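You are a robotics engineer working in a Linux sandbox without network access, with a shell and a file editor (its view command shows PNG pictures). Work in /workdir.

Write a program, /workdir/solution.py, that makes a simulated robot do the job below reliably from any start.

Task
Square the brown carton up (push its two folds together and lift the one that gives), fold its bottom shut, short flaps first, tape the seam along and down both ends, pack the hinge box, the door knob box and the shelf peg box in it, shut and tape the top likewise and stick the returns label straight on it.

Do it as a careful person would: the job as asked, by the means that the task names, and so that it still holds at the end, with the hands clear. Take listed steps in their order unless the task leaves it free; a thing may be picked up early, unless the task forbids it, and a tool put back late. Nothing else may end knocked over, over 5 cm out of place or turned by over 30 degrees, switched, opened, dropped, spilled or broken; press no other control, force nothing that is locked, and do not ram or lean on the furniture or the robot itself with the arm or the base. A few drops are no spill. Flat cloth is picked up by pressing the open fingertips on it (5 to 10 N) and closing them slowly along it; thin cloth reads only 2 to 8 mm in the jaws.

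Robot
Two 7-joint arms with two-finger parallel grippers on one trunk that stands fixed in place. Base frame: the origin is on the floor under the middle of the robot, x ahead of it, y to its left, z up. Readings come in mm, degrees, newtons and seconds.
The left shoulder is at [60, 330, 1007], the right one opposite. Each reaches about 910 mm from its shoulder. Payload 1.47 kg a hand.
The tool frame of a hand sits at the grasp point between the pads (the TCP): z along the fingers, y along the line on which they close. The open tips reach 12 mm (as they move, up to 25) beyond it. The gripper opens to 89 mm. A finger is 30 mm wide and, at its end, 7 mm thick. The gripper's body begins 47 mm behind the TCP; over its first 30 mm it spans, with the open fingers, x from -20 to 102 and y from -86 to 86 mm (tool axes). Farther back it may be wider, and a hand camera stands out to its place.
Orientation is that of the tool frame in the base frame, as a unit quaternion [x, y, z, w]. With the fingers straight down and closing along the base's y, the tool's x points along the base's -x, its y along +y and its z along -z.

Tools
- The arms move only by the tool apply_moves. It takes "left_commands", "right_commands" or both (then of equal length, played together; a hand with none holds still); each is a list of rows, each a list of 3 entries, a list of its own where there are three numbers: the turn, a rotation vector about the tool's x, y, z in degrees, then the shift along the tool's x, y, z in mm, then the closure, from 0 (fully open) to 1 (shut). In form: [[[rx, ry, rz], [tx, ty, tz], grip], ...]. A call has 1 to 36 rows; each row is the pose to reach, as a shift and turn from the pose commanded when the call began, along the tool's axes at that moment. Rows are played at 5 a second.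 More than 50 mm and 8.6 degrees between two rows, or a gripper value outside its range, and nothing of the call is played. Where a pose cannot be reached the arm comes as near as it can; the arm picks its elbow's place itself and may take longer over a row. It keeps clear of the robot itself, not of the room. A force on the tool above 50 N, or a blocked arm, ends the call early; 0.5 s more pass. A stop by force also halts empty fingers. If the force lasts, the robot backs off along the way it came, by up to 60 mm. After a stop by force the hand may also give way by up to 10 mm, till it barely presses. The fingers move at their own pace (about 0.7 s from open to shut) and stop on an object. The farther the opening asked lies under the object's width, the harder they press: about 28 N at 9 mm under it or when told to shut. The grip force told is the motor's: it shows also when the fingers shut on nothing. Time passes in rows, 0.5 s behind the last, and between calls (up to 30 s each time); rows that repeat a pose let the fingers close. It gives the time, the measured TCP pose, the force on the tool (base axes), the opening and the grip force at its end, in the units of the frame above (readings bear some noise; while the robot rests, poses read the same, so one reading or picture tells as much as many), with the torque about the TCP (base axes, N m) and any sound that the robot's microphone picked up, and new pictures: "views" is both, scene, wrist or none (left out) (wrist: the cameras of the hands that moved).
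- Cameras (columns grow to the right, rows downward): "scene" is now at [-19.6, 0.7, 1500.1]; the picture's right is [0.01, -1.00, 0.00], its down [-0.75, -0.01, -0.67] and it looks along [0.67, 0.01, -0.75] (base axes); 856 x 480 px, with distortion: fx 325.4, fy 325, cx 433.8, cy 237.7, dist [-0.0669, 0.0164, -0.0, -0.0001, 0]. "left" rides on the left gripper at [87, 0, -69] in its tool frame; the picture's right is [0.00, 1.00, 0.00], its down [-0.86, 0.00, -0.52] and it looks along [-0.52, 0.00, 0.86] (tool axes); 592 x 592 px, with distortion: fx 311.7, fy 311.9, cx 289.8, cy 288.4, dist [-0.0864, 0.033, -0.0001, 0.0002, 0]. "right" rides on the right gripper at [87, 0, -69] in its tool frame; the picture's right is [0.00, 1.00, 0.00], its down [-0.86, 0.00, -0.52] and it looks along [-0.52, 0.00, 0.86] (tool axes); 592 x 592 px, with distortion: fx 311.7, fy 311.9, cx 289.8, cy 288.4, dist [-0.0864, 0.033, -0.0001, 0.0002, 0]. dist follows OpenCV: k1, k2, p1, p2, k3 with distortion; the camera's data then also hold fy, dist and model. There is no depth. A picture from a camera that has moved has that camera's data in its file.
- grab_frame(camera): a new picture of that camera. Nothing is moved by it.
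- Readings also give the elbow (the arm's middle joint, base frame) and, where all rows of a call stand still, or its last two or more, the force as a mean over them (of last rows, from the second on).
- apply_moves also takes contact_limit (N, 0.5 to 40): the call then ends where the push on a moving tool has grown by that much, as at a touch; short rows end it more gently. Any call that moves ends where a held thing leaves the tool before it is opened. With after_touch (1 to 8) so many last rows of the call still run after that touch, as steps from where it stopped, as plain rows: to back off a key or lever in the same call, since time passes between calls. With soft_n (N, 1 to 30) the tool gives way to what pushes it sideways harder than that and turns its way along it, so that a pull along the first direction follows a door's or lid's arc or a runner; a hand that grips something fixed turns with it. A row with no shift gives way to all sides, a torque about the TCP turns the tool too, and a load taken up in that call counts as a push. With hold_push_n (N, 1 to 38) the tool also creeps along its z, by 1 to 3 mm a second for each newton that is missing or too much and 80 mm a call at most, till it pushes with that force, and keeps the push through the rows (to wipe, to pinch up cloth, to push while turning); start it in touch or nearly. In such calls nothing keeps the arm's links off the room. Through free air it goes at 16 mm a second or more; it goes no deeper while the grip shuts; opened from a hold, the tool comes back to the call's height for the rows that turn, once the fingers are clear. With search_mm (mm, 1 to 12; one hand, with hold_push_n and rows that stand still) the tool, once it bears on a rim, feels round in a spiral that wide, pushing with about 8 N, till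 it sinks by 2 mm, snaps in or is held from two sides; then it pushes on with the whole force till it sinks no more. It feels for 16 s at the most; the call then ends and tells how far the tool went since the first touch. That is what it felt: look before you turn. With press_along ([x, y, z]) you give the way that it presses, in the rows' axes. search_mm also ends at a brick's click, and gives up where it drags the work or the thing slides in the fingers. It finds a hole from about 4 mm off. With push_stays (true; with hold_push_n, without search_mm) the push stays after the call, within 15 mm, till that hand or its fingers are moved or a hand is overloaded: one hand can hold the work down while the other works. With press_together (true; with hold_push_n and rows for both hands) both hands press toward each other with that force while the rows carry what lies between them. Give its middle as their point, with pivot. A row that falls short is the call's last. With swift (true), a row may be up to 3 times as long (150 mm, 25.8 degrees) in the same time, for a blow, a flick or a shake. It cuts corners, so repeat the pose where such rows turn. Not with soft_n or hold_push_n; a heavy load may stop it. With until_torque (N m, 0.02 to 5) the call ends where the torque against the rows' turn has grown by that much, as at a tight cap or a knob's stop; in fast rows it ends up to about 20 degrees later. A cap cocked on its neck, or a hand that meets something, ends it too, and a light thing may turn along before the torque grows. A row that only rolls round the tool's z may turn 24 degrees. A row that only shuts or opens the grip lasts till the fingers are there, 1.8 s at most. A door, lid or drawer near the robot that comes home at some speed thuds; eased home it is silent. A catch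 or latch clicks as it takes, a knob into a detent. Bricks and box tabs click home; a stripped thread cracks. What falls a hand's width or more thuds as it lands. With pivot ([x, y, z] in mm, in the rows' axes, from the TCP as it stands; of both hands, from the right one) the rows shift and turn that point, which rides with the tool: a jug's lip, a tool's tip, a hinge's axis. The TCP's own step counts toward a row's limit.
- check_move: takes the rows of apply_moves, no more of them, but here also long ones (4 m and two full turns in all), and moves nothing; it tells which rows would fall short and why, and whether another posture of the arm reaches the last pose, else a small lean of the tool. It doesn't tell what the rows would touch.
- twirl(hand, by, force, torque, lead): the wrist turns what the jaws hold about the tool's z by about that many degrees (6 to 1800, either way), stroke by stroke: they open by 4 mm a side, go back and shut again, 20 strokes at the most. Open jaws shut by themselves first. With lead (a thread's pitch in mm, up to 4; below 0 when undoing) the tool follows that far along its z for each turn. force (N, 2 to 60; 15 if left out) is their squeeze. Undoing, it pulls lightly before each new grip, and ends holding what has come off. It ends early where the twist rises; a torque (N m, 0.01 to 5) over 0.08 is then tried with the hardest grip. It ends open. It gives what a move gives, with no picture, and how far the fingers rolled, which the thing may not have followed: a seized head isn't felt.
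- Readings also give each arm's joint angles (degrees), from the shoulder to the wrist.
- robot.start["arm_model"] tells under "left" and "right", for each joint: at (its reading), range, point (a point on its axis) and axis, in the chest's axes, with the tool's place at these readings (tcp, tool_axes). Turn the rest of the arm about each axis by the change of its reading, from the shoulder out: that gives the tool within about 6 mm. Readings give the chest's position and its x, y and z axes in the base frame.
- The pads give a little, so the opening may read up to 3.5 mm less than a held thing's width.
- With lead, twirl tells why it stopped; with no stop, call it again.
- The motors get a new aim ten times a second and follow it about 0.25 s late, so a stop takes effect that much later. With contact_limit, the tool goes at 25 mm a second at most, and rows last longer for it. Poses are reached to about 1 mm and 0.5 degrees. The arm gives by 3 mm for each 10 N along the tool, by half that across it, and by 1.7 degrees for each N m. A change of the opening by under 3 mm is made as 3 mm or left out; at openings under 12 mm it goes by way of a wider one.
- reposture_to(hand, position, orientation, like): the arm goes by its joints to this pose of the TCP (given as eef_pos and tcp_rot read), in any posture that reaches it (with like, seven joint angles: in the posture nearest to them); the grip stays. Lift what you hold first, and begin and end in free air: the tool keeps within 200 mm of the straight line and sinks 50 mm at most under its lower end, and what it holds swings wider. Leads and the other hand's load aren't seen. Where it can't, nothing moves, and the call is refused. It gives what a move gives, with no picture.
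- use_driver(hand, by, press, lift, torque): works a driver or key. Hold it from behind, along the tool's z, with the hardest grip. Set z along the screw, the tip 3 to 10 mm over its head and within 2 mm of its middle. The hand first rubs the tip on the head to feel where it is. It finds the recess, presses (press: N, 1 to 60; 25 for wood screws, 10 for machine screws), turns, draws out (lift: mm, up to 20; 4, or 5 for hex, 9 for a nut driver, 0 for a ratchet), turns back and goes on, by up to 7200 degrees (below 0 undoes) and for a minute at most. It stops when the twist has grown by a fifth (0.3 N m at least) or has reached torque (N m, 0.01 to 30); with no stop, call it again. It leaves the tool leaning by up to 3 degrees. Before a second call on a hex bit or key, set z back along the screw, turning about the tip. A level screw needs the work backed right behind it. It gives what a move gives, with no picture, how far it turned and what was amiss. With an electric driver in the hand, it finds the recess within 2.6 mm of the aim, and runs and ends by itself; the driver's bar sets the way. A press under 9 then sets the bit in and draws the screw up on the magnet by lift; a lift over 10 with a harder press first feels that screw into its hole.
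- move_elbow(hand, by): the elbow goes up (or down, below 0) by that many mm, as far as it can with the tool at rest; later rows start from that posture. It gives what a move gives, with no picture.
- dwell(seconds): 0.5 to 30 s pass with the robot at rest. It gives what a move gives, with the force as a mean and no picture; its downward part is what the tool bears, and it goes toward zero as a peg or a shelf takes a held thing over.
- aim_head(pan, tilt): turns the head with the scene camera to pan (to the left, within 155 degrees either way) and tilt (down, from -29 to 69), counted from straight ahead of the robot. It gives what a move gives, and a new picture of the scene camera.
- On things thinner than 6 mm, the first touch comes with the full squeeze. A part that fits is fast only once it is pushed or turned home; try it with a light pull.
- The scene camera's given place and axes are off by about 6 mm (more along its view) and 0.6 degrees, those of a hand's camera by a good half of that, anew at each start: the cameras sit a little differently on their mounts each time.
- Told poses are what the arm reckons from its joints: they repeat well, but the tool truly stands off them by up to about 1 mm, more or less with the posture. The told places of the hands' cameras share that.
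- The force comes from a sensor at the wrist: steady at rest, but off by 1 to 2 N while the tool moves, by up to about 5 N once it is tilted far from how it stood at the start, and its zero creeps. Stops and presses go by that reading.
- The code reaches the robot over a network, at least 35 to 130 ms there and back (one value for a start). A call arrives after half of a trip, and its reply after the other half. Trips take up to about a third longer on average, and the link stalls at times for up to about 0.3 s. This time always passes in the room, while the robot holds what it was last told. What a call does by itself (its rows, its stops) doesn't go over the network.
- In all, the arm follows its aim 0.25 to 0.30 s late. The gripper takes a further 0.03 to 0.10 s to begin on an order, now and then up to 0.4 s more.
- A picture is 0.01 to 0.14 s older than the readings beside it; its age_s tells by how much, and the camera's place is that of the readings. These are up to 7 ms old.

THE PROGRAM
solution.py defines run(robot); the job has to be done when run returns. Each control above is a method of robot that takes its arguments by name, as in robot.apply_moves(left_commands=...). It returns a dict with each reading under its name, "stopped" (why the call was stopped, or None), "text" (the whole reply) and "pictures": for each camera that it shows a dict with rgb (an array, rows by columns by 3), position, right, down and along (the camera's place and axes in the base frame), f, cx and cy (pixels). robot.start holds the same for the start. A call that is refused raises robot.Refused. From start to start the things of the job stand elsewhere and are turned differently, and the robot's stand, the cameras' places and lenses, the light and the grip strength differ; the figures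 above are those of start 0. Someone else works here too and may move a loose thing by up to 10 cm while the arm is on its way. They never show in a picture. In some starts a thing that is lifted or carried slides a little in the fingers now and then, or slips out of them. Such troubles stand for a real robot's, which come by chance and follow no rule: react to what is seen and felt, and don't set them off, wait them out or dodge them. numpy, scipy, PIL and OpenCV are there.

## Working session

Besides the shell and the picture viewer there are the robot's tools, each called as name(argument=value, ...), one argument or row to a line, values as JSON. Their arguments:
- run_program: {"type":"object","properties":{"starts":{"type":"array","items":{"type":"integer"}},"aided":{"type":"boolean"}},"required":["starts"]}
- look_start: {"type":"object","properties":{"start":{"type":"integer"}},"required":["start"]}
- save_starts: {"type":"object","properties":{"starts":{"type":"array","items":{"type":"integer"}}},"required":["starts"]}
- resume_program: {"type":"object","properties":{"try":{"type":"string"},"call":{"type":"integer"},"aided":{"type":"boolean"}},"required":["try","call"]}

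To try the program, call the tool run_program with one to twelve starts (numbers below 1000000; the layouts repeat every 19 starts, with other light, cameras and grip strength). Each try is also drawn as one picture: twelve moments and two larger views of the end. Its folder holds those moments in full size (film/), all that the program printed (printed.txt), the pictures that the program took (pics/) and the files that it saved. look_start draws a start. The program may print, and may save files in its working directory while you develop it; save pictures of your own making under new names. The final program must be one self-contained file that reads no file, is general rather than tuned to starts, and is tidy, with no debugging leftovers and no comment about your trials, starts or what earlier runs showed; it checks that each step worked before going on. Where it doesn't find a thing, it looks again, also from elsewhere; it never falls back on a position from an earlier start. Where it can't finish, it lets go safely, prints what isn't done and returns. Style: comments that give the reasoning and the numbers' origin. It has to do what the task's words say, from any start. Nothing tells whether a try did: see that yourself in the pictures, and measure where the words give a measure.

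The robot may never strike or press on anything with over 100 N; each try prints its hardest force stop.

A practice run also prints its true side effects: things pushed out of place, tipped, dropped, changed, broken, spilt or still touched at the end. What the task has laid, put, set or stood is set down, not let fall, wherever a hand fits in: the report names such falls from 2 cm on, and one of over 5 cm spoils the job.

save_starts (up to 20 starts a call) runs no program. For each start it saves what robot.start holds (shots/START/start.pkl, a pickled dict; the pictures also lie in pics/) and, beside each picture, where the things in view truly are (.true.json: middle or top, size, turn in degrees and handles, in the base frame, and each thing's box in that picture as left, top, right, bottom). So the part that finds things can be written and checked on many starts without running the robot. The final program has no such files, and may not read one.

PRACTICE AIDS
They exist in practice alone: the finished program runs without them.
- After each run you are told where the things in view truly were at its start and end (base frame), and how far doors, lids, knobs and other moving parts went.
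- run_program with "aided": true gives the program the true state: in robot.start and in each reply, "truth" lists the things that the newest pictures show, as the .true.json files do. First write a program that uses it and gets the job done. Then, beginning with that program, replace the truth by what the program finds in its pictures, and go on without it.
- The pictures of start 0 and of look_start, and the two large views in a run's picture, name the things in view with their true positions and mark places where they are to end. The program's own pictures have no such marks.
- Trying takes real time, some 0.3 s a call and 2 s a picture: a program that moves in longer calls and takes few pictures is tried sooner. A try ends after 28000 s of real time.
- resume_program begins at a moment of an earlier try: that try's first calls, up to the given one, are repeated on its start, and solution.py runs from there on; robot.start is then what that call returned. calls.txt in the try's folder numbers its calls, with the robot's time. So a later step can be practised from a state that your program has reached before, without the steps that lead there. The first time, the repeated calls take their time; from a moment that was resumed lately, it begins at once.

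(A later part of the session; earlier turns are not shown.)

run_program(
  starts=[19,20,21,22,23,24,25,26,27,28,29,30],
  aided=true,
)

```text
start 19: the program ran to its end; ended at 21 s after 15 calls; force stops 0; side effects: none; picture: runs/024_start19/film.png
truly, at the start (base frame, mm): brown carton middle [629.0, -155.0, 722.0], turned -90.0 degrees; hinge box middle [530.0, 106.0, 738.0], turned -142.0 degrees; brown carton inside top [584.0, -155.0, 798.0], turned -90.0 degrees; door knob box middle [532.0, 223.0, 739.0], turned 119.0 degrees; shelf peg box middle [667.0, 103.0, 735.0], turned 161.0 degrees; returns label middle [791.0, 58.0, 795.0], turned -121.0 degrees; brown carton left bottom flap middle [544.0, -120.0, 728.0], turned to 0.0 degrees (shut 90.0, open 0.0); brown carton front bottom flap middle [540.0, -155.0, 722.0], turned to 0.0 degrees (shut 90.0, open 0.0); brown carton back bottom flap middle [539.0, -305.0, 731.0], turned to 0.0 degrees (shut 90.0, open 0.0); brown carton left wall middle [629.0, -120.0, 728.0], turned to 2.0 degrees (shut 90.0, open 0.0); brown carton back wall middle [628.0, -305.0, 731.0], turned to 178.0 degrees (shut 90.0, open 0.0); brown carton left top flap middle [714.0, -120.0, 728.0], turned to 0.0 degrees (shut 90.0, open 0.0); brown carton front top flap middle [717.0, -155.0, 722.0], turned to 0.0 degrees (shut 90.0, open 0.0); brown carton back top flap middle [717.0, -305.0, 731.0], turned to 0.0 degrees (shut 90.0, open 0.0)
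truly, at the end (base frame, mm): brown carton middle [629.0, -155.0, 722.0], turned -90.0 degrees; hinge box middle [530.0, 106.0, 738.0], turned -142.0 degrees; brown carton inside top [584.0, -155.0, 798.0], turned -90.0 degrees; door knob box middle [532.0, 223.0, 739.0], turned 119.0 degrees; shelf peg box middle [667.0, 103.0, 735.0], turned 161.0 degrees; returns label middle [791.0, 58.0, 795.0], turned -121.0 degrees
truly, parts that move: brown carton left bottom flap turns from 90 (shut) to 0 (open) degrees: 0 at the start, 0 to 0 on the way, 0 at the end; brown carton front bottom flap turns from 90 (shut) to 0 (open) degrees: 0 at the start, 0 to 0 on the way, 0 at the end; brown carton back bottom flap turns from 90 (shut) to 0 (open) degrees: 0 at the start, 0 to 0 on the way, 0 at the end; brown carton left wall turns from 90 (shut) to 0 (open) degrees: 2 at the start, 2 to 2 on the way, 2 at the end; brown carton back wall turns from 90 (shut) to 0 (open) degrees: 178 at the start, 178 to 178 on the way, 178 at the end; brown carton left top flap turns from 90 (shut) to 0 (open) degrees: 0 at the start, 0 to 0 on the way, 0 at the end; brown carton front top flap turns from 90 (shut) to 0 (open) degrees: 0 at the start, 0 to 0 on the way, 0 at the end; brown carton back top flap turns from 90 (shut) to 0 (open) degrees: 0 at the start, 0 to 0 on the way, 0 at the end

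start 20: the program ran to its end; ended at 19 s after 15 calls; force stops 0; side effects: none; picture: runs/024_start20/film.png
truly, at the start (base frame, mm): hinge box middle [562.0, 168.0, 738.0], turned -79.0 degrees; brown carton inside top [640.0, -219.0, 798.0], turned -96.0 degrees; door knob box middle [530.0, -119.0, 739.0], turned 173.0 degrees; shelf peg box middle [670.0, 206.0, 735.0], turned 4.0 degrees; returns label middle [699.0, 101.0, 795.0], turned -105.0 degrees; brown carton back bottom flap middle [581.0, -364.0, 731.0], turned to 0.0 degrees (shut 90.0, open 0.0); brown carton front bottom flap middle [596.0, -215.0, 722.0], turned to 0.0 degrees (shut 90.0, open 0.0); brown carton back wall middle [669.0, -373.0, 731.0], turned to 178.0 degrees (shut 90.0, open 0.0); brown carton left bottom flap middle [603.0, -180.0, 728.0], turned to 0.0 degrees (shut 90.0, open 0.0); brown carton left wall middle [688.0, -189.0, 728.0], turned to 2.0 degrees (shut 90.0, open 0.0); brown carton back top flap middle [758.0, -381.0, 731.0], turned to 0.0 degrees (shut 90.0, open 0.0); brown carton front top flap middle [773.0, -232.0, 722.0], turned to 0.0 degrees (shut 90.0, open 0.0); red tape gun middle [662.0, -556.0, 749.0], turned 10.0 degrees; brown carton left top flap middle [772.0, -197.0, 728.0], turned to 0.0 degrees (shut 90.0, open 0.0); scaled cartridge middle [648.0, 810.0, 757.0], turned -90.0 degrees; new cartridge middle [648.0, 900.0, 757.0], turned -90.0 degrees
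truly, at the end (base frame, mm): brown carton middle [684.0, -223.0, 722.0], turned -96.0 degrees; hinge box middle [562.0, 168.0, 738.0], turned -79.0 degrees; brown carton inside top [640.0, -219.0, 798.0], turned -96.0 degrees; door knob box middle [530.0, -119.0, 739.0], turned 173.0 degrees; shelf peg box middle [670.0, 206.0, 735.0], turned 4.0 degrees; returns label middle [699.0, 101.0, 795.0], turned -105.0 degrees
truly, parts that move: brown carton back bottom flap turns from 90 (shut) to 0 (open) degrees: 0 at the start, 0 to 0 on the way, 0 at the end; brown carton front bottom flap turns from 90 (shut) to 0 (open) degrees: 0 at the start, 0 to 0 on the way, 0 at the end; brown carton back wall turns from 90 (shut) to 0 (open) degrees: 178 at the start, 178 to 178 on the way, 178 at the end; brown carton left bottom flap turns from 90 (shut) to 0 (open) degrees: 0 at the start, 0 to 0 on the way, 0 at the end; brown carton left wall turns from 90 (shut) to 0 (open) degrees: 2 at the start, 2 to 2 on the way, 2 at the end; brown carton back top flap turns from 90 (shut) to 0 (open) degrees: 0 at the start, 0 to 0 on the way, 0 at the end; brown carton front top flap turns from 90 (shut) to 0 (open) degrees: 0 at the start, 0 to 0 on the way, 0 at the end; brown carton left top flap turns from 90 (shut) to 0 (open) degrees: 0 at the start, 0 to 0 on the way, 0 at the end

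start 21: the program ran to its end; ended at 19 s after 15 calls; force stops 0; side effects: none; picture: runs/024_start21/film.png
truly, at the start (base frame, mm): brown carton middle [592.0, -164.0, 722.0], turned -93.0 degrees; hinge box middle [629.0, 196.0, 738.0], turned 149.0 degrees; brown carton inside top [548.0, -162.0, 798.0], turned -93.0 degrees; door knob box middle [586.0, 69.0, 739.0], turned 155.0 degrees; shelf peg box middle [535.0, 311.0, 735.0], turned -97.0 degrees; returns label middle [761.0, 106.0, 795.0], turned -86.0 degrees; brown carton left bottom flap middle [509.0, -125.0, 728.0], turned to 0.0 degrees (shut 90.0, open 0.0); brown carton front bottom flap middle [504.0, -160.0, 722.0], turned to 0.0 degrees (shut 90.0, open 0.0); brown carton left wall middle [594.0, -129.0, 728.0], turned to 2.0 degrees (shut 90.0, open 0.0); brown carton back bottom flap middle [495.0, -309.0, 731.0], turned to 0.0 degrees (shut 90.0, open 0.0); brown carton back wall middle [584.0, -314.0, 731.0], turned to 178.0 degrees (shut 90.0, open 0.0); brown carton left top flap middle [679.0, -134.0, 728.0], turned to 0.0 degrees (shut 90.0, open 0.0); brown carton front top flap middle [681.0, -169.0, 722.0], turned to 0.0 degrees (shut 90.0, open 0.0); brown carton back top flap middle [673.0, -319.0, 731.0], turned to 0.0 degrees (shut 90.0, open 0.0)
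truly, at the end (base frame, mm): brown carton middle [592.0, -164.0, 722.0], turned -93.0 degrees; hinge box middle [629.0, 196.0, 738.0], turned 149.0 degrees; brown carton inside top [548.0, -162.0, 798.0], turned -93.0 degrees; door knob box middle [586.0, 69.0, 739.0], turned 155.0 degrees; shelf peg box middle [535.0, 311.0, 735.0], turned -97.0 degrees; returns label middle [761.0, 106.0, 795.0], turned -86.0 degrees
truly, parts that move: brown carton left bottom flap turns from 90 (shut) to 0 (open) degrees: 0 at the start, 0 to 0 on the way, 0 at the end; brown carton front bottom flap turns from 90 (shut) to 0 (open) degrees: 0 at the start, 0 to 0 on the way, 0 at the end; brown carton left wall turns from 90 (shut) to 0 (open) degrees: 2 at the start, 2 to 2 on the way, 2 at the end; brown carton back bottom flap turns from 90 (shut) to 0 (open) degrees: 0 at the start, 0 to 0 on the way, 0 at the end; brown carton back wall turns from 90 (shut) to 0 (open) degrees: 178 at the start, 178 to 178 on the way, 178 at the end; brown carton left top flap turns from 90 (shut) to 0 (open) degrees: 0 at the start, 0 to 0 on the way, 0 at the end; brown carton front top flap turns from 90 (shut) to 0 (open) degrees: 0 at the start, 0 to 0 on the way, 0 at the end; brown carton back top flap turns from 90 (shut) to 0 (open) degrees: 0 at the start, 0 to 0 on the way, 0 at the end

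start 22: the program ran to its end; ended at 19 s after 15 calls; force stops 0; side effects: none; picture: runs/024_start22/film.png
truly, at the start (base frame, mm): hinge box middle [632.0, 4.0, 738.0], turned -158.0 degrees; brown carton inside top [615.0, -213.0, 798.0], turned -90.0 degrees; door knob box middle [641.0, 107.0, 739.0], turned -49.0 degrees; shelf peg box middle [813.0, 167.0, 735.0], turned 23.0 degrees; returns label middle [840.0, 49.0, 795.0], turned -86.0 degrees; brown carton left bottom flap middle [575.0, -179.0, 728.0], turned to 0.0 degrees (shut 90.0, open 0.0); brown carton front bottom flap middle [571.0, -214.0, 722.0], turned to 0.0 degrees (shut 90.0, open 0.0); scaled cartridge middle [748.0, 760.0, 757.0], turned -90.0 degrees; brown carton back bottom flap middle [572.0, -364.0, 731.0], turned to 0.0 degrees (shut 90.0, open 0.0); brown carton left wall middle [660.0, -178.0, 728.0], turned to 2.0 degrees (shut 90.0, open 0.0); new cartridge middle [748.0, 850.0, 757.0], turned -90.0 degrees; brown carton back wall middle [661.0, -363.0, 731.0], turned to 178.0 degrees (shut 90.0, open 0.0)
truly, at the end (base frame, mm): brown carton middle [660.0, -213.0, 722.0], turned -90.0 degrees; hinge box middle [632.0, 4.0, 738.0], turned -158.0 degrees; brown carton inside top [615.0, -213.0, 798.0], turned -90.0 degrees; door knob box middle [641.0, 107.0, 739.0], turned -49.0 degrees; shelf peg box middle [813.0, 167.0, 735.0], turned 23.0 degrees; returns label middle [840.0, 49.0, 795.0], turned -86.0 degrees
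truly, parts that move: brown carton left bottom flap turns from 90 (shut) to 0 (open) degrees: 0 at the start, 0 to 0 on the way, 0 at the end; brown carton front bottom flap turns from 90 (shut) to 0 (open) degrees: 0 at the start, 0 to 0 on the way, 0 at the end; brown carton back bottom flap turns from 90 (shut) to 0 (open) degrees: 0 at the start, 0 to 0 on the way, 0 at the end; brown carton left wall turns from 90 (shut) to 0 (open) degrees: 2 at the start, 2 to 2 on the way, 2 at the end; brown carton back wall turns from 90 (shut) to 0 (open) degrees: 178 at the start, 178 to 178 on the way, 178 at the end; brown carton back top flap turns from 90 (shut) to 0 (open) degrees: 0 at the start, 0 to 0 on the way, 0 at the end; brown carton front top flap turns from 90 (shut) to 0 (open) degrees: 0 at the start, 0 to 0 on the way, 0 at the end; brown carton left top flap turns from 90 (shut) to 0 (open) degrees: 0 at the start, 0 to 0 on the way, 0 at the end

start 23: the program ran to its end; ended at 21 s after 15 calls; force stops 0; side effects: none; picture: runs/024_start23/film.png
truly, at the start (base frame, mm): brown carton middle [638.0, 4.0, 722.0], turned -79.0 degrees; hinge box middle [469.0, 190.0, 738.0], turned 71.0 degrees; brown carton inside top [594.0, -4.0, 798.0], turned -79.0 degrees; door knob box middle [567.0, 163.0, 739.0], turned -3.0 degrees; shelf peg box middle [533.0, 310.0, 735.0], turned 56.0 degrees; returns label middle [703.0, 215.0, 795.0], turned -92.0 degrees; brown carton front bottom flap middle [550.0, -13.0, 722.0], turned to 0.0 degrees (shut 90.0, open 0.0); brown carton left bottom flap middle [547.0, 23.0, 728.0], turned to 0.0 degrees (shut 90.0, open 0.0); brown carton back bottom flap middle [579.0, -160.0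, 731.0], turned to 0.0 degrees (shut 90.0, open 0.0); brown carton left wall middle [631.0, 39.0, 728.0], turned to 2.0 degrees (shut 90.0, open 0.0); brown carton back wall middle [666.0, -143.0, 731.0], turned to 178.0 degrees (shut 90.0, open 0.0); label feeder middle [729.0, 214.0, 757.0], turned -92.0 degrees
truly, at the end (base frame, mm): hinge box middle [469.0, 190.0, 738.0], turned 71.0 degrees; brown carton inside top [594.0, -4.0, 798.0], turned -79.0 degrees; door knob box middle [567.0, 163.0, 739.0], turned -3.0 degrees; shelf peg box middle [533.0, 310.0, 735.0], turned 56.0 degrees; returns label middle [703.0, 215.0, 795.0], turned -92.0 degrees
truly, parts that move: brown carton front bottom flap turns from 90 (shut) to 0 (open) degrees: 0 at the start, 0 to 0 on the way, 0 at the end; brown carton left bottom flap turns from 90 (shut) to 0 (open) degrees: 0 at the start, 0 to 0 on the way, 0 at the end; brown carton back bottom flap turns from 90 (shut) to 0 (open) degrees: 0 at the start, 0 to 0 on the way, 0 at the end; brown carton left wall turns from 90 (shut) to 0 (open) degrees: 2 at the start, 2 to 2 on the way, 2 at the end; brown carton back wall turns from 90 (shut) to 0 (open) degrees: 178 at the start, 178 to 178 on the way, 178 at the end; brown carton left top flap turns from 90 (shut) to 0 (open) degrees: 0 at the start, 0 to 0 on the way, 0 at the end; brown carton front top flap turns from 90 (shut) to 0 (open) degrees: 0 at the start, 0 to 0 on the way, 0 at the end; brown carton right bottom flap turns from 90 (shut) to 0 (open) degrees: -0 at the start, -0 to -0 on the way, -0 at the end

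start 24: the program ran to its end; ended at 20 s after 15 calls; force stops 0; side effects: none; picture: runs/024_start24/film.png
truly, at the start (base frame, mm): brown carton middle [662.0, -134.0, 722.0], turned -88.0 degrees; hinge box middle [612.0, 40.0, 738.0], turned -179.0 degrees; brown carton inside top [617.0, -135.0, 798.0], turned -88.0 degrees; door knob box middle [649.0, 202.0, 739.0], turned -9.0 degrees; shelf peg box middle [717.0, 99.0, 735.0], turned -84.0 degrees; returns label middle [827.0, 38.0, 795.0], turned -114.0 degrees; brown carton left bottom flap middle [576.0, -102.0, 728.0], turned to 0.0 degrees (shut 90.0, open 0.0); brown carton front bottom flap middle [573.0, -137.0, 722.0], turned to 0.0 degrees (shut 90.0, open 0.0); brown carton back bottom flap middle [579.0, -287.0, 731.0], turned to 0.0 degrees (shut 90.0, open 0.0); brown carton left wall middle [660.0, -98.0, 728.0], turned to 2.0 degrees (shut 90.0, open 0.0); brown carton back wall middle [668.0, -283.0, 731.0], turned to 178.0 degrees (shut 90.0, open 0.0); brown carton left top flap middle [745.0, -95.0, 728.0], turned to 0.0 degrees (shut 90.0, open 0.0)
truly, at the end (base frame, mm): brown carton middle [662.0, -134.0, 722.0], turned -88.0 degrees; hinge box middle [612.0, 40.0, 738.0], turned -179.0 degrees; brown carton inside top [617.0, -135.0, 798.0], turned -88.0 degrees; door knob box middle [649.0, 202.0, 739.0], turned -9.0 degrees; shelf peg box middle [717.0, 99.0, 735.0], turned -84.0 degrees; returns label middle [827.0, 38.0, 795.0], turned -114.0 degrees
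truly, parts that move: brown carton left bottom flap turns from 90 (shut) to 0 (open) degrees: 0 at the start, 0 to 0 on the way, 0 at the end; brown carton front bottom flap turns from 90 (shut) to 0 (open) degrees: 0 at the start, 0 to 0 on the way, 0 at the end; brown carton back bottom flap turns from 90 (shut) to 0 (open) degrees: 0 at the start, 0 to 0 on the way, 0 at the end; brown carton left wall turns from 90 (shut) to 0 (open) degrees: 2 at the start, 2 to 2 on the way, 2 at the end; brown carton back wall turns from 90 (shut) to 0 (open) degrees: 178 at the start, 178 to 178 on the way, 178 at the end; brown carton left top flap turns from 90 (shut) to 0 (open) degrees: 0 at the start, 0 to 0 on the way, 0 at the end; brown carton back top flap turns from 90 (shut) to 0 (open) degrees: 0 at the start, 0 to 0 on the way, 0 at the end

start 25: the program ran to its end; ended at 20 s after 15 calls; force stops 0; side effects: none; picture: runs/024_start25/film.png
truly, at the start (base frame, mm): brown carton middle [578.0, -105.0, 722.0], turned -90.0 degrees; hinge box middle [466.0, 127.0, 738.0], turned 111.0 degrees; brown carton inside top [533.0, -105.0, 798.0], turned -90.0 degrees; door knob box middle [574.0, 126.0, 739.0], turned -176.0 degrees; shelf peg box middle [590.0, 293.0, 735.0], turned -9.0 degrees; returns label middle [703.0, 130.0, 795.0], turned -90.0 degrees; label feeder middle [729.0, 130.0, 757.0], turned -90.0 degrees; brown carton front bottom flap middle [489.0, -105.0, 722.0], turned to 0.0 degrees (shut 90.0, open 0.0); brown carton left bottom flap middle [493.0, -70.0, 728.0], turned to 0.0 degrees (shut 90.0, open 0.0); brown carton back bottom flap middle [489.0, -255.0, 731.0], turned to 0.0 degrees (shut 90.0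, open 0.0); brown carton left wall middle [578.0, -70.0, 728.0], turned to 2.0 degrees (shut 90.0, open 0.0); brown carton back wall middle [578.0, -255.0, 731.0], turned to 178.0 degrees (shut 90.0, open 0.0); brown carton left top flap middle [663.0, -70.0, 728.0], turned to 0.0 degrees (shut 90.0, open 0.0); brown carton front top flap middle [667.0, -105.0, 722.0], turned to 0.0 degrees (shut 90.0, open 0.0); brown carton back top flap middle [667.0, -255.0, 731.0], turned to 0.0 degrees (shut 90.0, open 0.0)
truly, at the end (base frame, mm): brown carton middle [578.0, -105.0, 722.0], turned -90.0 degrees; hinge box middle [466.0, 127.0, 738.0], turned 111.0 degrees; brown carton inside top [533.0, -105.0, 798.0], turned -90.0 degrees; door knob box middle [574.0, 126.0, 739.0], turned -176.0 degrees; shelf peg box middle [590.0, 293.0, 735.0], turned -9.0 degrees; returns label middle [703.0, 130.0, 795.0], turned -90.0 degrees
truly, parts that move: brown carton front bottom flap turns from 90 (shut) to 0 (open) degrees: 0 at the start, 0 to 0 on the way, 0 at the end; brown carton left bottom flap turns from 90 (shut) to 0 (open) degrees: 0 at the start, 0 to 0 on the way, 0 at the end; brown carton back bottom flap turns from 90 (shut) to 0 (open) degrees: 0 at the start, 0 to 0 on the way, 0 at the end; brown carton left wall turns from 90 (shut) to 0 (open) degrees: 2 at the start, 2 to 2 on the way, 2 at the end; brown carton back wall turns from 90 (shut) to 0 (open) degrees: 178 at the start, 178 to 178 on the way, 178 at the end; brown carton left top flap turns from 90 (shut) to 0 (open) degrees: 0 at the start, 0 to 0 on the way, 0 at the end; brown carton front top flap turns from 90 (shut) to 0 (open) degrees: 0 at the start, 0 to 0 on the way, 0 at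 the end; brown carton back top flap turns from 90 (shut) to 0 (open) degrees: 0 at the start, 0 to 0 on the way, 0 at the end

start 26: the program ran to its end; ended at 21 s after 15 calls; force stops 0; side effects: none; picture: runs/024_start26/film.png
truly, at the start (base frame, mm): brown carton middle [620.0, -138.0, 722.0], turned -66.0 degrees; hinge box middle [517.0, 65.0, 738.0], turned 7.0 degrees; brown carton inside top [580.0, -156.0, 798.0], turned -66.0 degrees; door knob box middle [642.0, 78.0, 739.0], turned -41.0 degrees; shelf peg box middle [503.0, 158.0, 735.0], turned -90.0 degrees; returns label middle [748.0, 106.0, 795.0], turned -95.0 degrees; brown carton back bottom flap middle [601.0, -311.0, 731.0], turned to 0.0 degrees (shut 90.0, open 0.0); brown carton front bottom flap middle [539.0, -175.0, 722.0], turned to 0.0 degrees (shut 90.0, open 0.0); brown carton back wall middle [682.0, -275.0, 731.0], turned to 178.0 degrees (shut 90.0, open 0.0); brown carton left bottom flap middle [529.0, -141.0, 728.0], turned to 0.0 degrees (shut 90.0, open 0.0); brown carton left wall middle [606.0, -106.0, 728.0], turned to 2.0 degrees (shut 90.0, open 0.0); brown carton back top flap middle [763.0, -239.0, 731.0], turned to 0.0 degrees (shut 90.0, open 0.0); scaled cartridge middle [648.0, 810.0, 757.0], turned -90.0 degrees; brown carton front top flap middle [702.0, -102.0, 722.0], turned to 0.0 degrees (shut 90.0, open 0.0); brown carton left top flap middle [684.0, -72.0, 728.0], turned to 0.0 degrees (shut 90.0, open 0.0); red tape gun middle [662.0, -556.0, 749.0], turned 10.0 degrees
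truly, at the end (base frame, mm): brown carton middle [620.0, -138.0, 722.0], turned -66.0 degrees; hinge box middle [517.0, 65.0, 738.0], turned 7.0 degrees; brown carton inside top [580.0, -156.0, 798.0], turned -66.0 degrees; door knob box middle [642.0, 78.0, 739.0], turned -41.0 degrees; shelf peg box middle [503.0, 158.0, 735.0], turned -90.0 degrees; returns label middle [748.0, 106.0, 795.0], turned -95.0 degrees
truly, parts that move: brown carton back bottom flap turns from 90 (shut) to 0 (open) degrees: 0 at the start, 0 to 0 on the way, 0 at the end; brown carton front bottom flap turns from 90 (shut) to 0 (open) degrees: 0 at the start, 0 to 0 on the way, 0 at the end; brown carton back wall turns from 90 (shut) to 0 (open) degrees: 178 at the start, 178 to 178 on the way, 178 at the end; brown carton left bottom flap turns from 90 (shut) to 0 (open) degrees: 0 at the start, 0 to 0 on the way, 0 at the end; brown carton left wall turns from 90 (shut) to 0 (open) degrees: 2 at the start, 2 to 2 on the way, 2 at the end; brown carton back top flap turns from 90 (shut) to 0 (open) degrees: 0 at the start, 0 to 0 on the way, 0 at the end; brown carton front top flap turns from 90 (shut) to 0 (open) degrees: 0 at the start, 0 to 0 on the way, 0 at the end; brown carton left top flap turns from 90 (shut) to 0 (open) degrees: 0 at the start, 0 to 0 on the way, 0 at the end

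start 27: the program ran to its end; ended at 21 s after 15 calls; force stops 0; side effects: none; picture: runs/024_start27/film.png
truly, at the start (base frame, mm): brown carton middle [691.0, -185.0, 722.0], turned -97.0 degrees; hinge box middle [585.0, 174.0, 738.0], turned -157.0 degrees; brown carton inside top [646.0, -180.0, 798.0], turned -97.0 degrees; door knob box middle [518.0, -54.0, 739.0], turned 45.0 degrees; shelf peg box middle [530.0, 48.0, 735.0], turned -145.0 degrees; returns label middle [713.0, 9.0, 795.0], turned -69.0 degrees; brown carton back bottom flap middle [585.0, -324.0, 731.0], turned to 0.0 degrees (shut 90.0, open 0.0); brown carton back wall middle [674.0, -334.0, 731.0], turned to 178.0 degrees (shut 90.0, open 0.0); brown carton front bottom flap middle [602.0, -175.0, 722.0], turned to 0.0 degrees (shut 90.0, open 0.0); brown carton left bottom flap middle [610.0, -140.0, 728.0], turned to 0.0 degrees (shut 90.0, open 0.0); brown carton back top flap middle [762.0, -344.0, 731.0], turned to 0.0 degrees (shut 90.0, open 0.0); label feeder middle [737.0, 18.0, 757.0], turned -69.0 degrees; brown carton left wall middle [695.0, -150.0, 728.0], turned to 2.0 degrees (shut 90.0, open 0.0); red tape gun middle [612.0, -656.0, 749.0], turned 10.0 degrees; brown carton front top flap middle [779.0, -195.0, 722.0], turned to 0.0 degrees (shut 90.0, open 0.0); brown carton left top flap middle [779.0, -160.0, 728.0], turned to 0.0 degrees (shut 90.0, open 0.0)
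truly, at the end (base frame, mm): brown carton middle [691.0, -185.0, 722.0], turned -97.0 degrees; hinge box middle [585.0, 174.0, 738.0], turned -157.0 degrees; brown carton inside top [646.0, -180.0, 798.0], turned -97.0 degrees; door knob box middle [518.0, -54.0, 739.0], turned 45.0 degrees; shelf peg box middle [530.0, 48.0, 735.0], turned -145.0 degrees; returns label middle [713.0, 9.0, 795.0], turned -69.0 degrees; red tape gun middle [612.0, -656.0, 749.0], turned 10.0 degrees
truly, parts that move: brown carton back bottom flap turns from 90 (shut) to 0 (open) degrees: 0 at the start, 0 to 0 on the way, 0 at the end; brown carton back wall turns from 90 (shut) to 0 (open) degrees: 178 at the start, 178 to 178 on the way, 178 at the end; brown carton front bottom flap turns from 90 (shut) to 0 (open) degrees: 0 at the start, 0 to 0 on the way, 0 at the end; brown carton left bottom flap turns from 90 (shut) to 0 (open) degrees: 0 at the start, 0 to 0 on the way, 0 at the end; brown carton back top flap turns from 90 (shut) to 0 (open) degrees: 0 at the start, 0 to 0 on the way, 0 at the end; brown carton left wall turns from 90 (shut) to 0 (open) degrees: 2 at the start, 2 to 2 on the way, 2 at the end; brown carton front top flap turns from 90 (shut) to 0 (open) degrees: 0 at the start, 0 to 0 on the way, 0 at the end; brown carton left top flap turns from 90 (shut) to 0 (open) degrees: 0 at the start, 0 to 0 on the way, 0 at the end

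start 28: the program ran to its end; ended at 21 s after 15 calls; force stops 0; side effects: none; picture: runs/024_start28/film.png
truly, at the start (base frame, mm): brown carton middle [661.0, -178.0, 722.0], turned -89.0 degrees; hinge box middle [748.0, 225.0, 738.0], turned 97.0 degrees; brown carton inside top [617.0, -179.0, 798.0], turned -89.0 degrees; door knob box middle [597.0, 112.0, 739.0], turned 162.0 degrees; shelf peg box middle [572.0, 270.0, 735.0], turned -103.0 degrees; returns label middle [792.0, 65.0, 795.0], turned -80.0 degrees; brown carton front bottom flap middle [572.0, -179.0, 722.0], turned to 0.0 degrees (shut 90.0, open 0.0); brown carton left bottom flap middle [576.0, -144.0, 728.0], turned to 0.0 degrees (shut 90.0, open 0.0); brown carton back bottom flap middle [574.0, -329.0, 731.0], turned to 0.0 degrees (shut 90.0, open 0.0); brown carton left wall middle [661.0, -143.0, 728.0], turned to 2.0 degrees (shut 90.0, open 0.0); brown carton back wall middle [663.0, -328.0, 731.0], turned to 178.0 degrees (shut 90.0, open 0.0); brown carton left top flap middle [746.0, -142.0, 728.0], turned to 0.0 degrees (shut 90.0, open 0.0); brown carton front top flap middle [750.0, -177.0, 722.0], turned to 0.0 degrees (shut 90.0, open 0.0); brown carton back top flap middle [751.0, -327.0, 731.0], turned to 0.0 degrees (shut 90.0, open 0.0); red tape gun middle [712.0, -556.0, 749.0], turned 10.0 degrees; label feeder middle [817.0, 70.0, 757.0], turned -80.0 degrees
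truly, at the end (base frame, mm): brown carton middle [661.0, -178.0, 722.0], turned -89.0 degrees; hinge box middle [748.0, 225.0, 738.0], turned 97.0 degrees; brown carton inside top [617.0, -179.0, 798.0], turned -89.0 degrees; door knob box middle [597.0, 112.0, 739.0], turned 162.0 degrees; shelf peg box middle [572.0, 270.0, 735.0], turned -103.0 degrees; returns label middle [792.0, 65.0, 795.0], turned -80.0 degrees
truly, parts that move: brown carton front bottom flap turns from 90 (shut) to 0 (open) degrees: 0 at the start, 0 to 0 on the way, 0 at the end; brown carton left bottom flap turns from 90 (shut) to 0 (open) degrees: 0 at the start, 0 to 0 on the way, 0 at the end; brown carton back bottom flap turns from 90 (shut) to 0 (open) degrees: 0 at the start, 0 to 0 on the way, 0 at the end; brown carton left wall turns from 90 (shut) to 0 (open) degrees: 2 at the start, 2 to 2 on the way, 2 at the end; brown carton back wall turns from 90 (shut) to 0 (open) degrees: 178 at the start, 178 to 178 on the way, 178 at the end; brown carton left top flap turns from 90 (shut) to 0 (open) degrees: 0 at the start, 0 to 0 on the way, 0 at the end; brown carton front top flap turns from 90 (shut) to 0 (open) degrees: 0 at the start, 0 to 0 on the way, 0 at the end; brown carton back top flap turns from 90 (shut) to 0 (open) degrees: 0 at the start, 0 to 0 on the way, 0 at the end

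start 29: the program ran to its end; ended at 20 s after 15 calls; force stops 0; side effects: none; picture: runs/024_start29/film.png
truly, at the start (base frame, mm): brown carton middle [645.0, -277.0, 722.0], turned -66.0 degrees; hinge box middle [531.0, -59.0, 738.0], turned 81.0 degrees; brown carton inside top [604.0, -295.0, 798.0], turned -66.0 degrees; door knob box middle [700.0, -18.0, 739.0], turned 169.0 degrees; shelf peg box middle [538.0, 71.0, 735.0], turned 124.0 degrees; returns label middle [787.0, -72.0, 795.0], turned -91.0 degrees; brown carton left bottom flap middle [553.0, -280.0, 728.0], turned to 0.0 degrees (shut 90.0, open 0.0); brown carton front bottom flap middle [564.0, -314.0, 722.0], turned to 0.0 degrees (shut 90.0, open 0.0); brown carton back bottom flap middle [625.0, -450.0, 731.0], turned to 0.0 degrees (shut 90.0, open 0.0); brown carton left wall middle [631.0, -245.0, 728.0], turned to 2.0 degrees (shut 90.0, open 0.0); brown carton back wall middle [706.0, -414.0, 731.0], turned to 178.0 degrees (shut 90.0, open 0.0); brown carton left top flap middle [708.0, -210.0, 728.0], turned to 0.0 degrees (shut 90.0, open 0.0); brown carton front top flap middle [726.0, -241.0, 722.0], turned to 0.0 degrees (shut 90.0, open 0.0); brown carton back top flap middle [787.0, -378.0, 731.0], turned to 0.0 degrees (shut 90.0, open 0.0); red tape gun middle [662.0, -656.0, 749.0], turned 10.0 degrees; label feeder middle [813.0, -72.0, 757.0], turned -91.0 degrees
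truly, at the end (base frame, mm): brown carton middle [645.0, -277.0, 722.0], turned -66.0 degrees; hinge box middle [531.0, -59.0, 738.0], turned 81.0 degrees; brown carton inside top [604.0, -295.0, 798.0], turned -66.0 degrees; door knob box middle [700.0, -18.0, 739.0], turned 169.0 degrees; shelf peg box middle [538.0, 71.0, 735.0], turned 124.0 degrees; returns label middle [787.0, -72.0, 795.0], turned -91.0 degrees
truly, parts that move: brown carton left bottom flap turns from 90 (shut) to 0 (open) degrees: 0 at the start, 0 to 0 on the way, 0 at the end; brown carton front bottom flap turns from 90 (shut) to 0 (open) degrees: 0 at the start, 0 to 0 on the way, 0 at the end; brown carton back bottom flap turns from 90 (shut) to 0 (open) degrees: 0 at the start, 0 to 0 on the way, 0 at the end; brown carton left wall turns from 90 (shut) to 0 (open) degrees: 2 at the start, 2 to 2 on the way, 2 at the end; brown carton back wall turns from 90 (shut) to 0 (open) degrees: 178 at the start, 178 to 178 on the way, 178 at the end; brown carton left top flap turns from 90 (shut) to 0 (open) degrees: 0 at the start, 0 to 0 on the way, 0 at the end; brown carton front top flap turns from 90 (shut) to 0 (open) degrees: 0 at the start, 0 to 0 on the way, 0 at the end; brown carton back top flap turns from 90 (shut) to 0 (open) degrees: 0 at the start, 0 to 0 on the way, 0 at the end

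start 30: the program ran to its end; ended at 21 s after 15 calls; force stops 0; side effects: none; picture: runs/024_start30/film.png
truly, at the start (base frame, mm): brown carton middle [557.0, -220.0, 722.0], turned -84.0 degrees; hinge box middle [489.0, 16.0, 738.0], turned 78.0 degrees; brown carton inside top [513.0, -225.0, 798.0], turned -84.0 degrees; door knob box middle [589.0, -8.0, 739.0], turned 6.0 degrees; shelf peg box middle [745.0, -73.0, 735.0], turned 0.0 degrees; returns label middle [709.0, 54.0, 795.0], turned -88.0 degrees; brown carton back bottom flap middle [486.0, -379.0, 731.0], turned to 0.0 degrees (shut 90.0, open 0.0); brown carton front bottom flap middle [469.0, -230.0, 722.0], turned to 0.0 degrees (shut 90.0, open 0.0); brown carton left bottom flap middle [469.0, -194.0, 728.0], turned to 0.0 degrees (shut 90.0, open 0.0); brown carton back wall middle [574.0, -369.0, 731.0], turned to 178.0 degrees (shut 90.0, open 0.0); brown carton left wall middle [553.0, -185.0, 728.0], turned to 2.0 degrees (shut 90.0, open 0.0); label feeder middle [735.0, 54.0, 757.0], turned -88.0 degrees; brown carton back top flap middle [663.0, -359.0, 731.0], turned to 0.0 degrees (shut 90.0, open 0.0); brown carton front top flap middle [646.0, -210.0, 722.0], turned to 0.0 degrees (shut 90.0, open 0.0); brown carton left top flap middle [638.0, -175.0, 728.0], turned to 0.0 degrees (shut 90.0, open 0.0); red tape gun middle [612.0, -606.0, 749.0], turned 10.0 degrees
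truly, at the end (base frame, mm): brown carton middle [557.0, -220.0, 722.0], turned -84.0 degrees; hinge box middle [489.0, 16.0, 738.0], turned 78.0 degrees; brown carton inside top [513.0, -225.0, 798.0], turned -84.0 degrees; door knob box middle [589.0, -8.0, 739.0], turned 6.0 degrees; shelf peg box middle [745.0, -73.0, 735.0], turned 0.0 degrees; returns label middle [709.0, 54.0, 795.0], turned -88.0 degrees; red tape gun middle [612.0, -606.0, 749.0], turned 10.0 degrees; brown carton right bottom flap middle [494.0, -413.0, 724.0], turned to -0.0 degrees (shut 90.0, open 0.0)
truly, parts that move: brown carton back bottom flap turns from 90 (shut) to 0 (open) degrees: 0 at the start, 0 to 0 on the way, 0 at the end; brown carton front bottom flap turns from 90 (shut) to 0 (open) degrees: 0 at the start, 0 to 0 on the way, 0 at the end; brown carton left bottom flap turns from 90 (shut) to 0 (open) degrees: 0 at the start, 0 to 0 on the way, 0 at the end; brown carton back wall turns from 90 (shut) to 0 (open) degrees: 178 at the start, 178 to 178 on the way, 178 at the end; brown carton left wall turns from 90 (shut) to 0 (open) degrees: 2 at the start, 2 to 2 on the way, 2 at the end; brown carton back top flap turns from 90 (shut) to 0 (open) degrees: 0 at the start, 0 to 0 on the way, 0 at the end; brown carton front top flap turns from 90 (shut) to 0 (open) degrees: 0 at the start, 0 to 0 on the way, 0 at the end; brown carton left top flap turns from 90 (shut) to 0 (open) degrees: 0 at the start, 0 to 0 on the way, 0 at the end
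```

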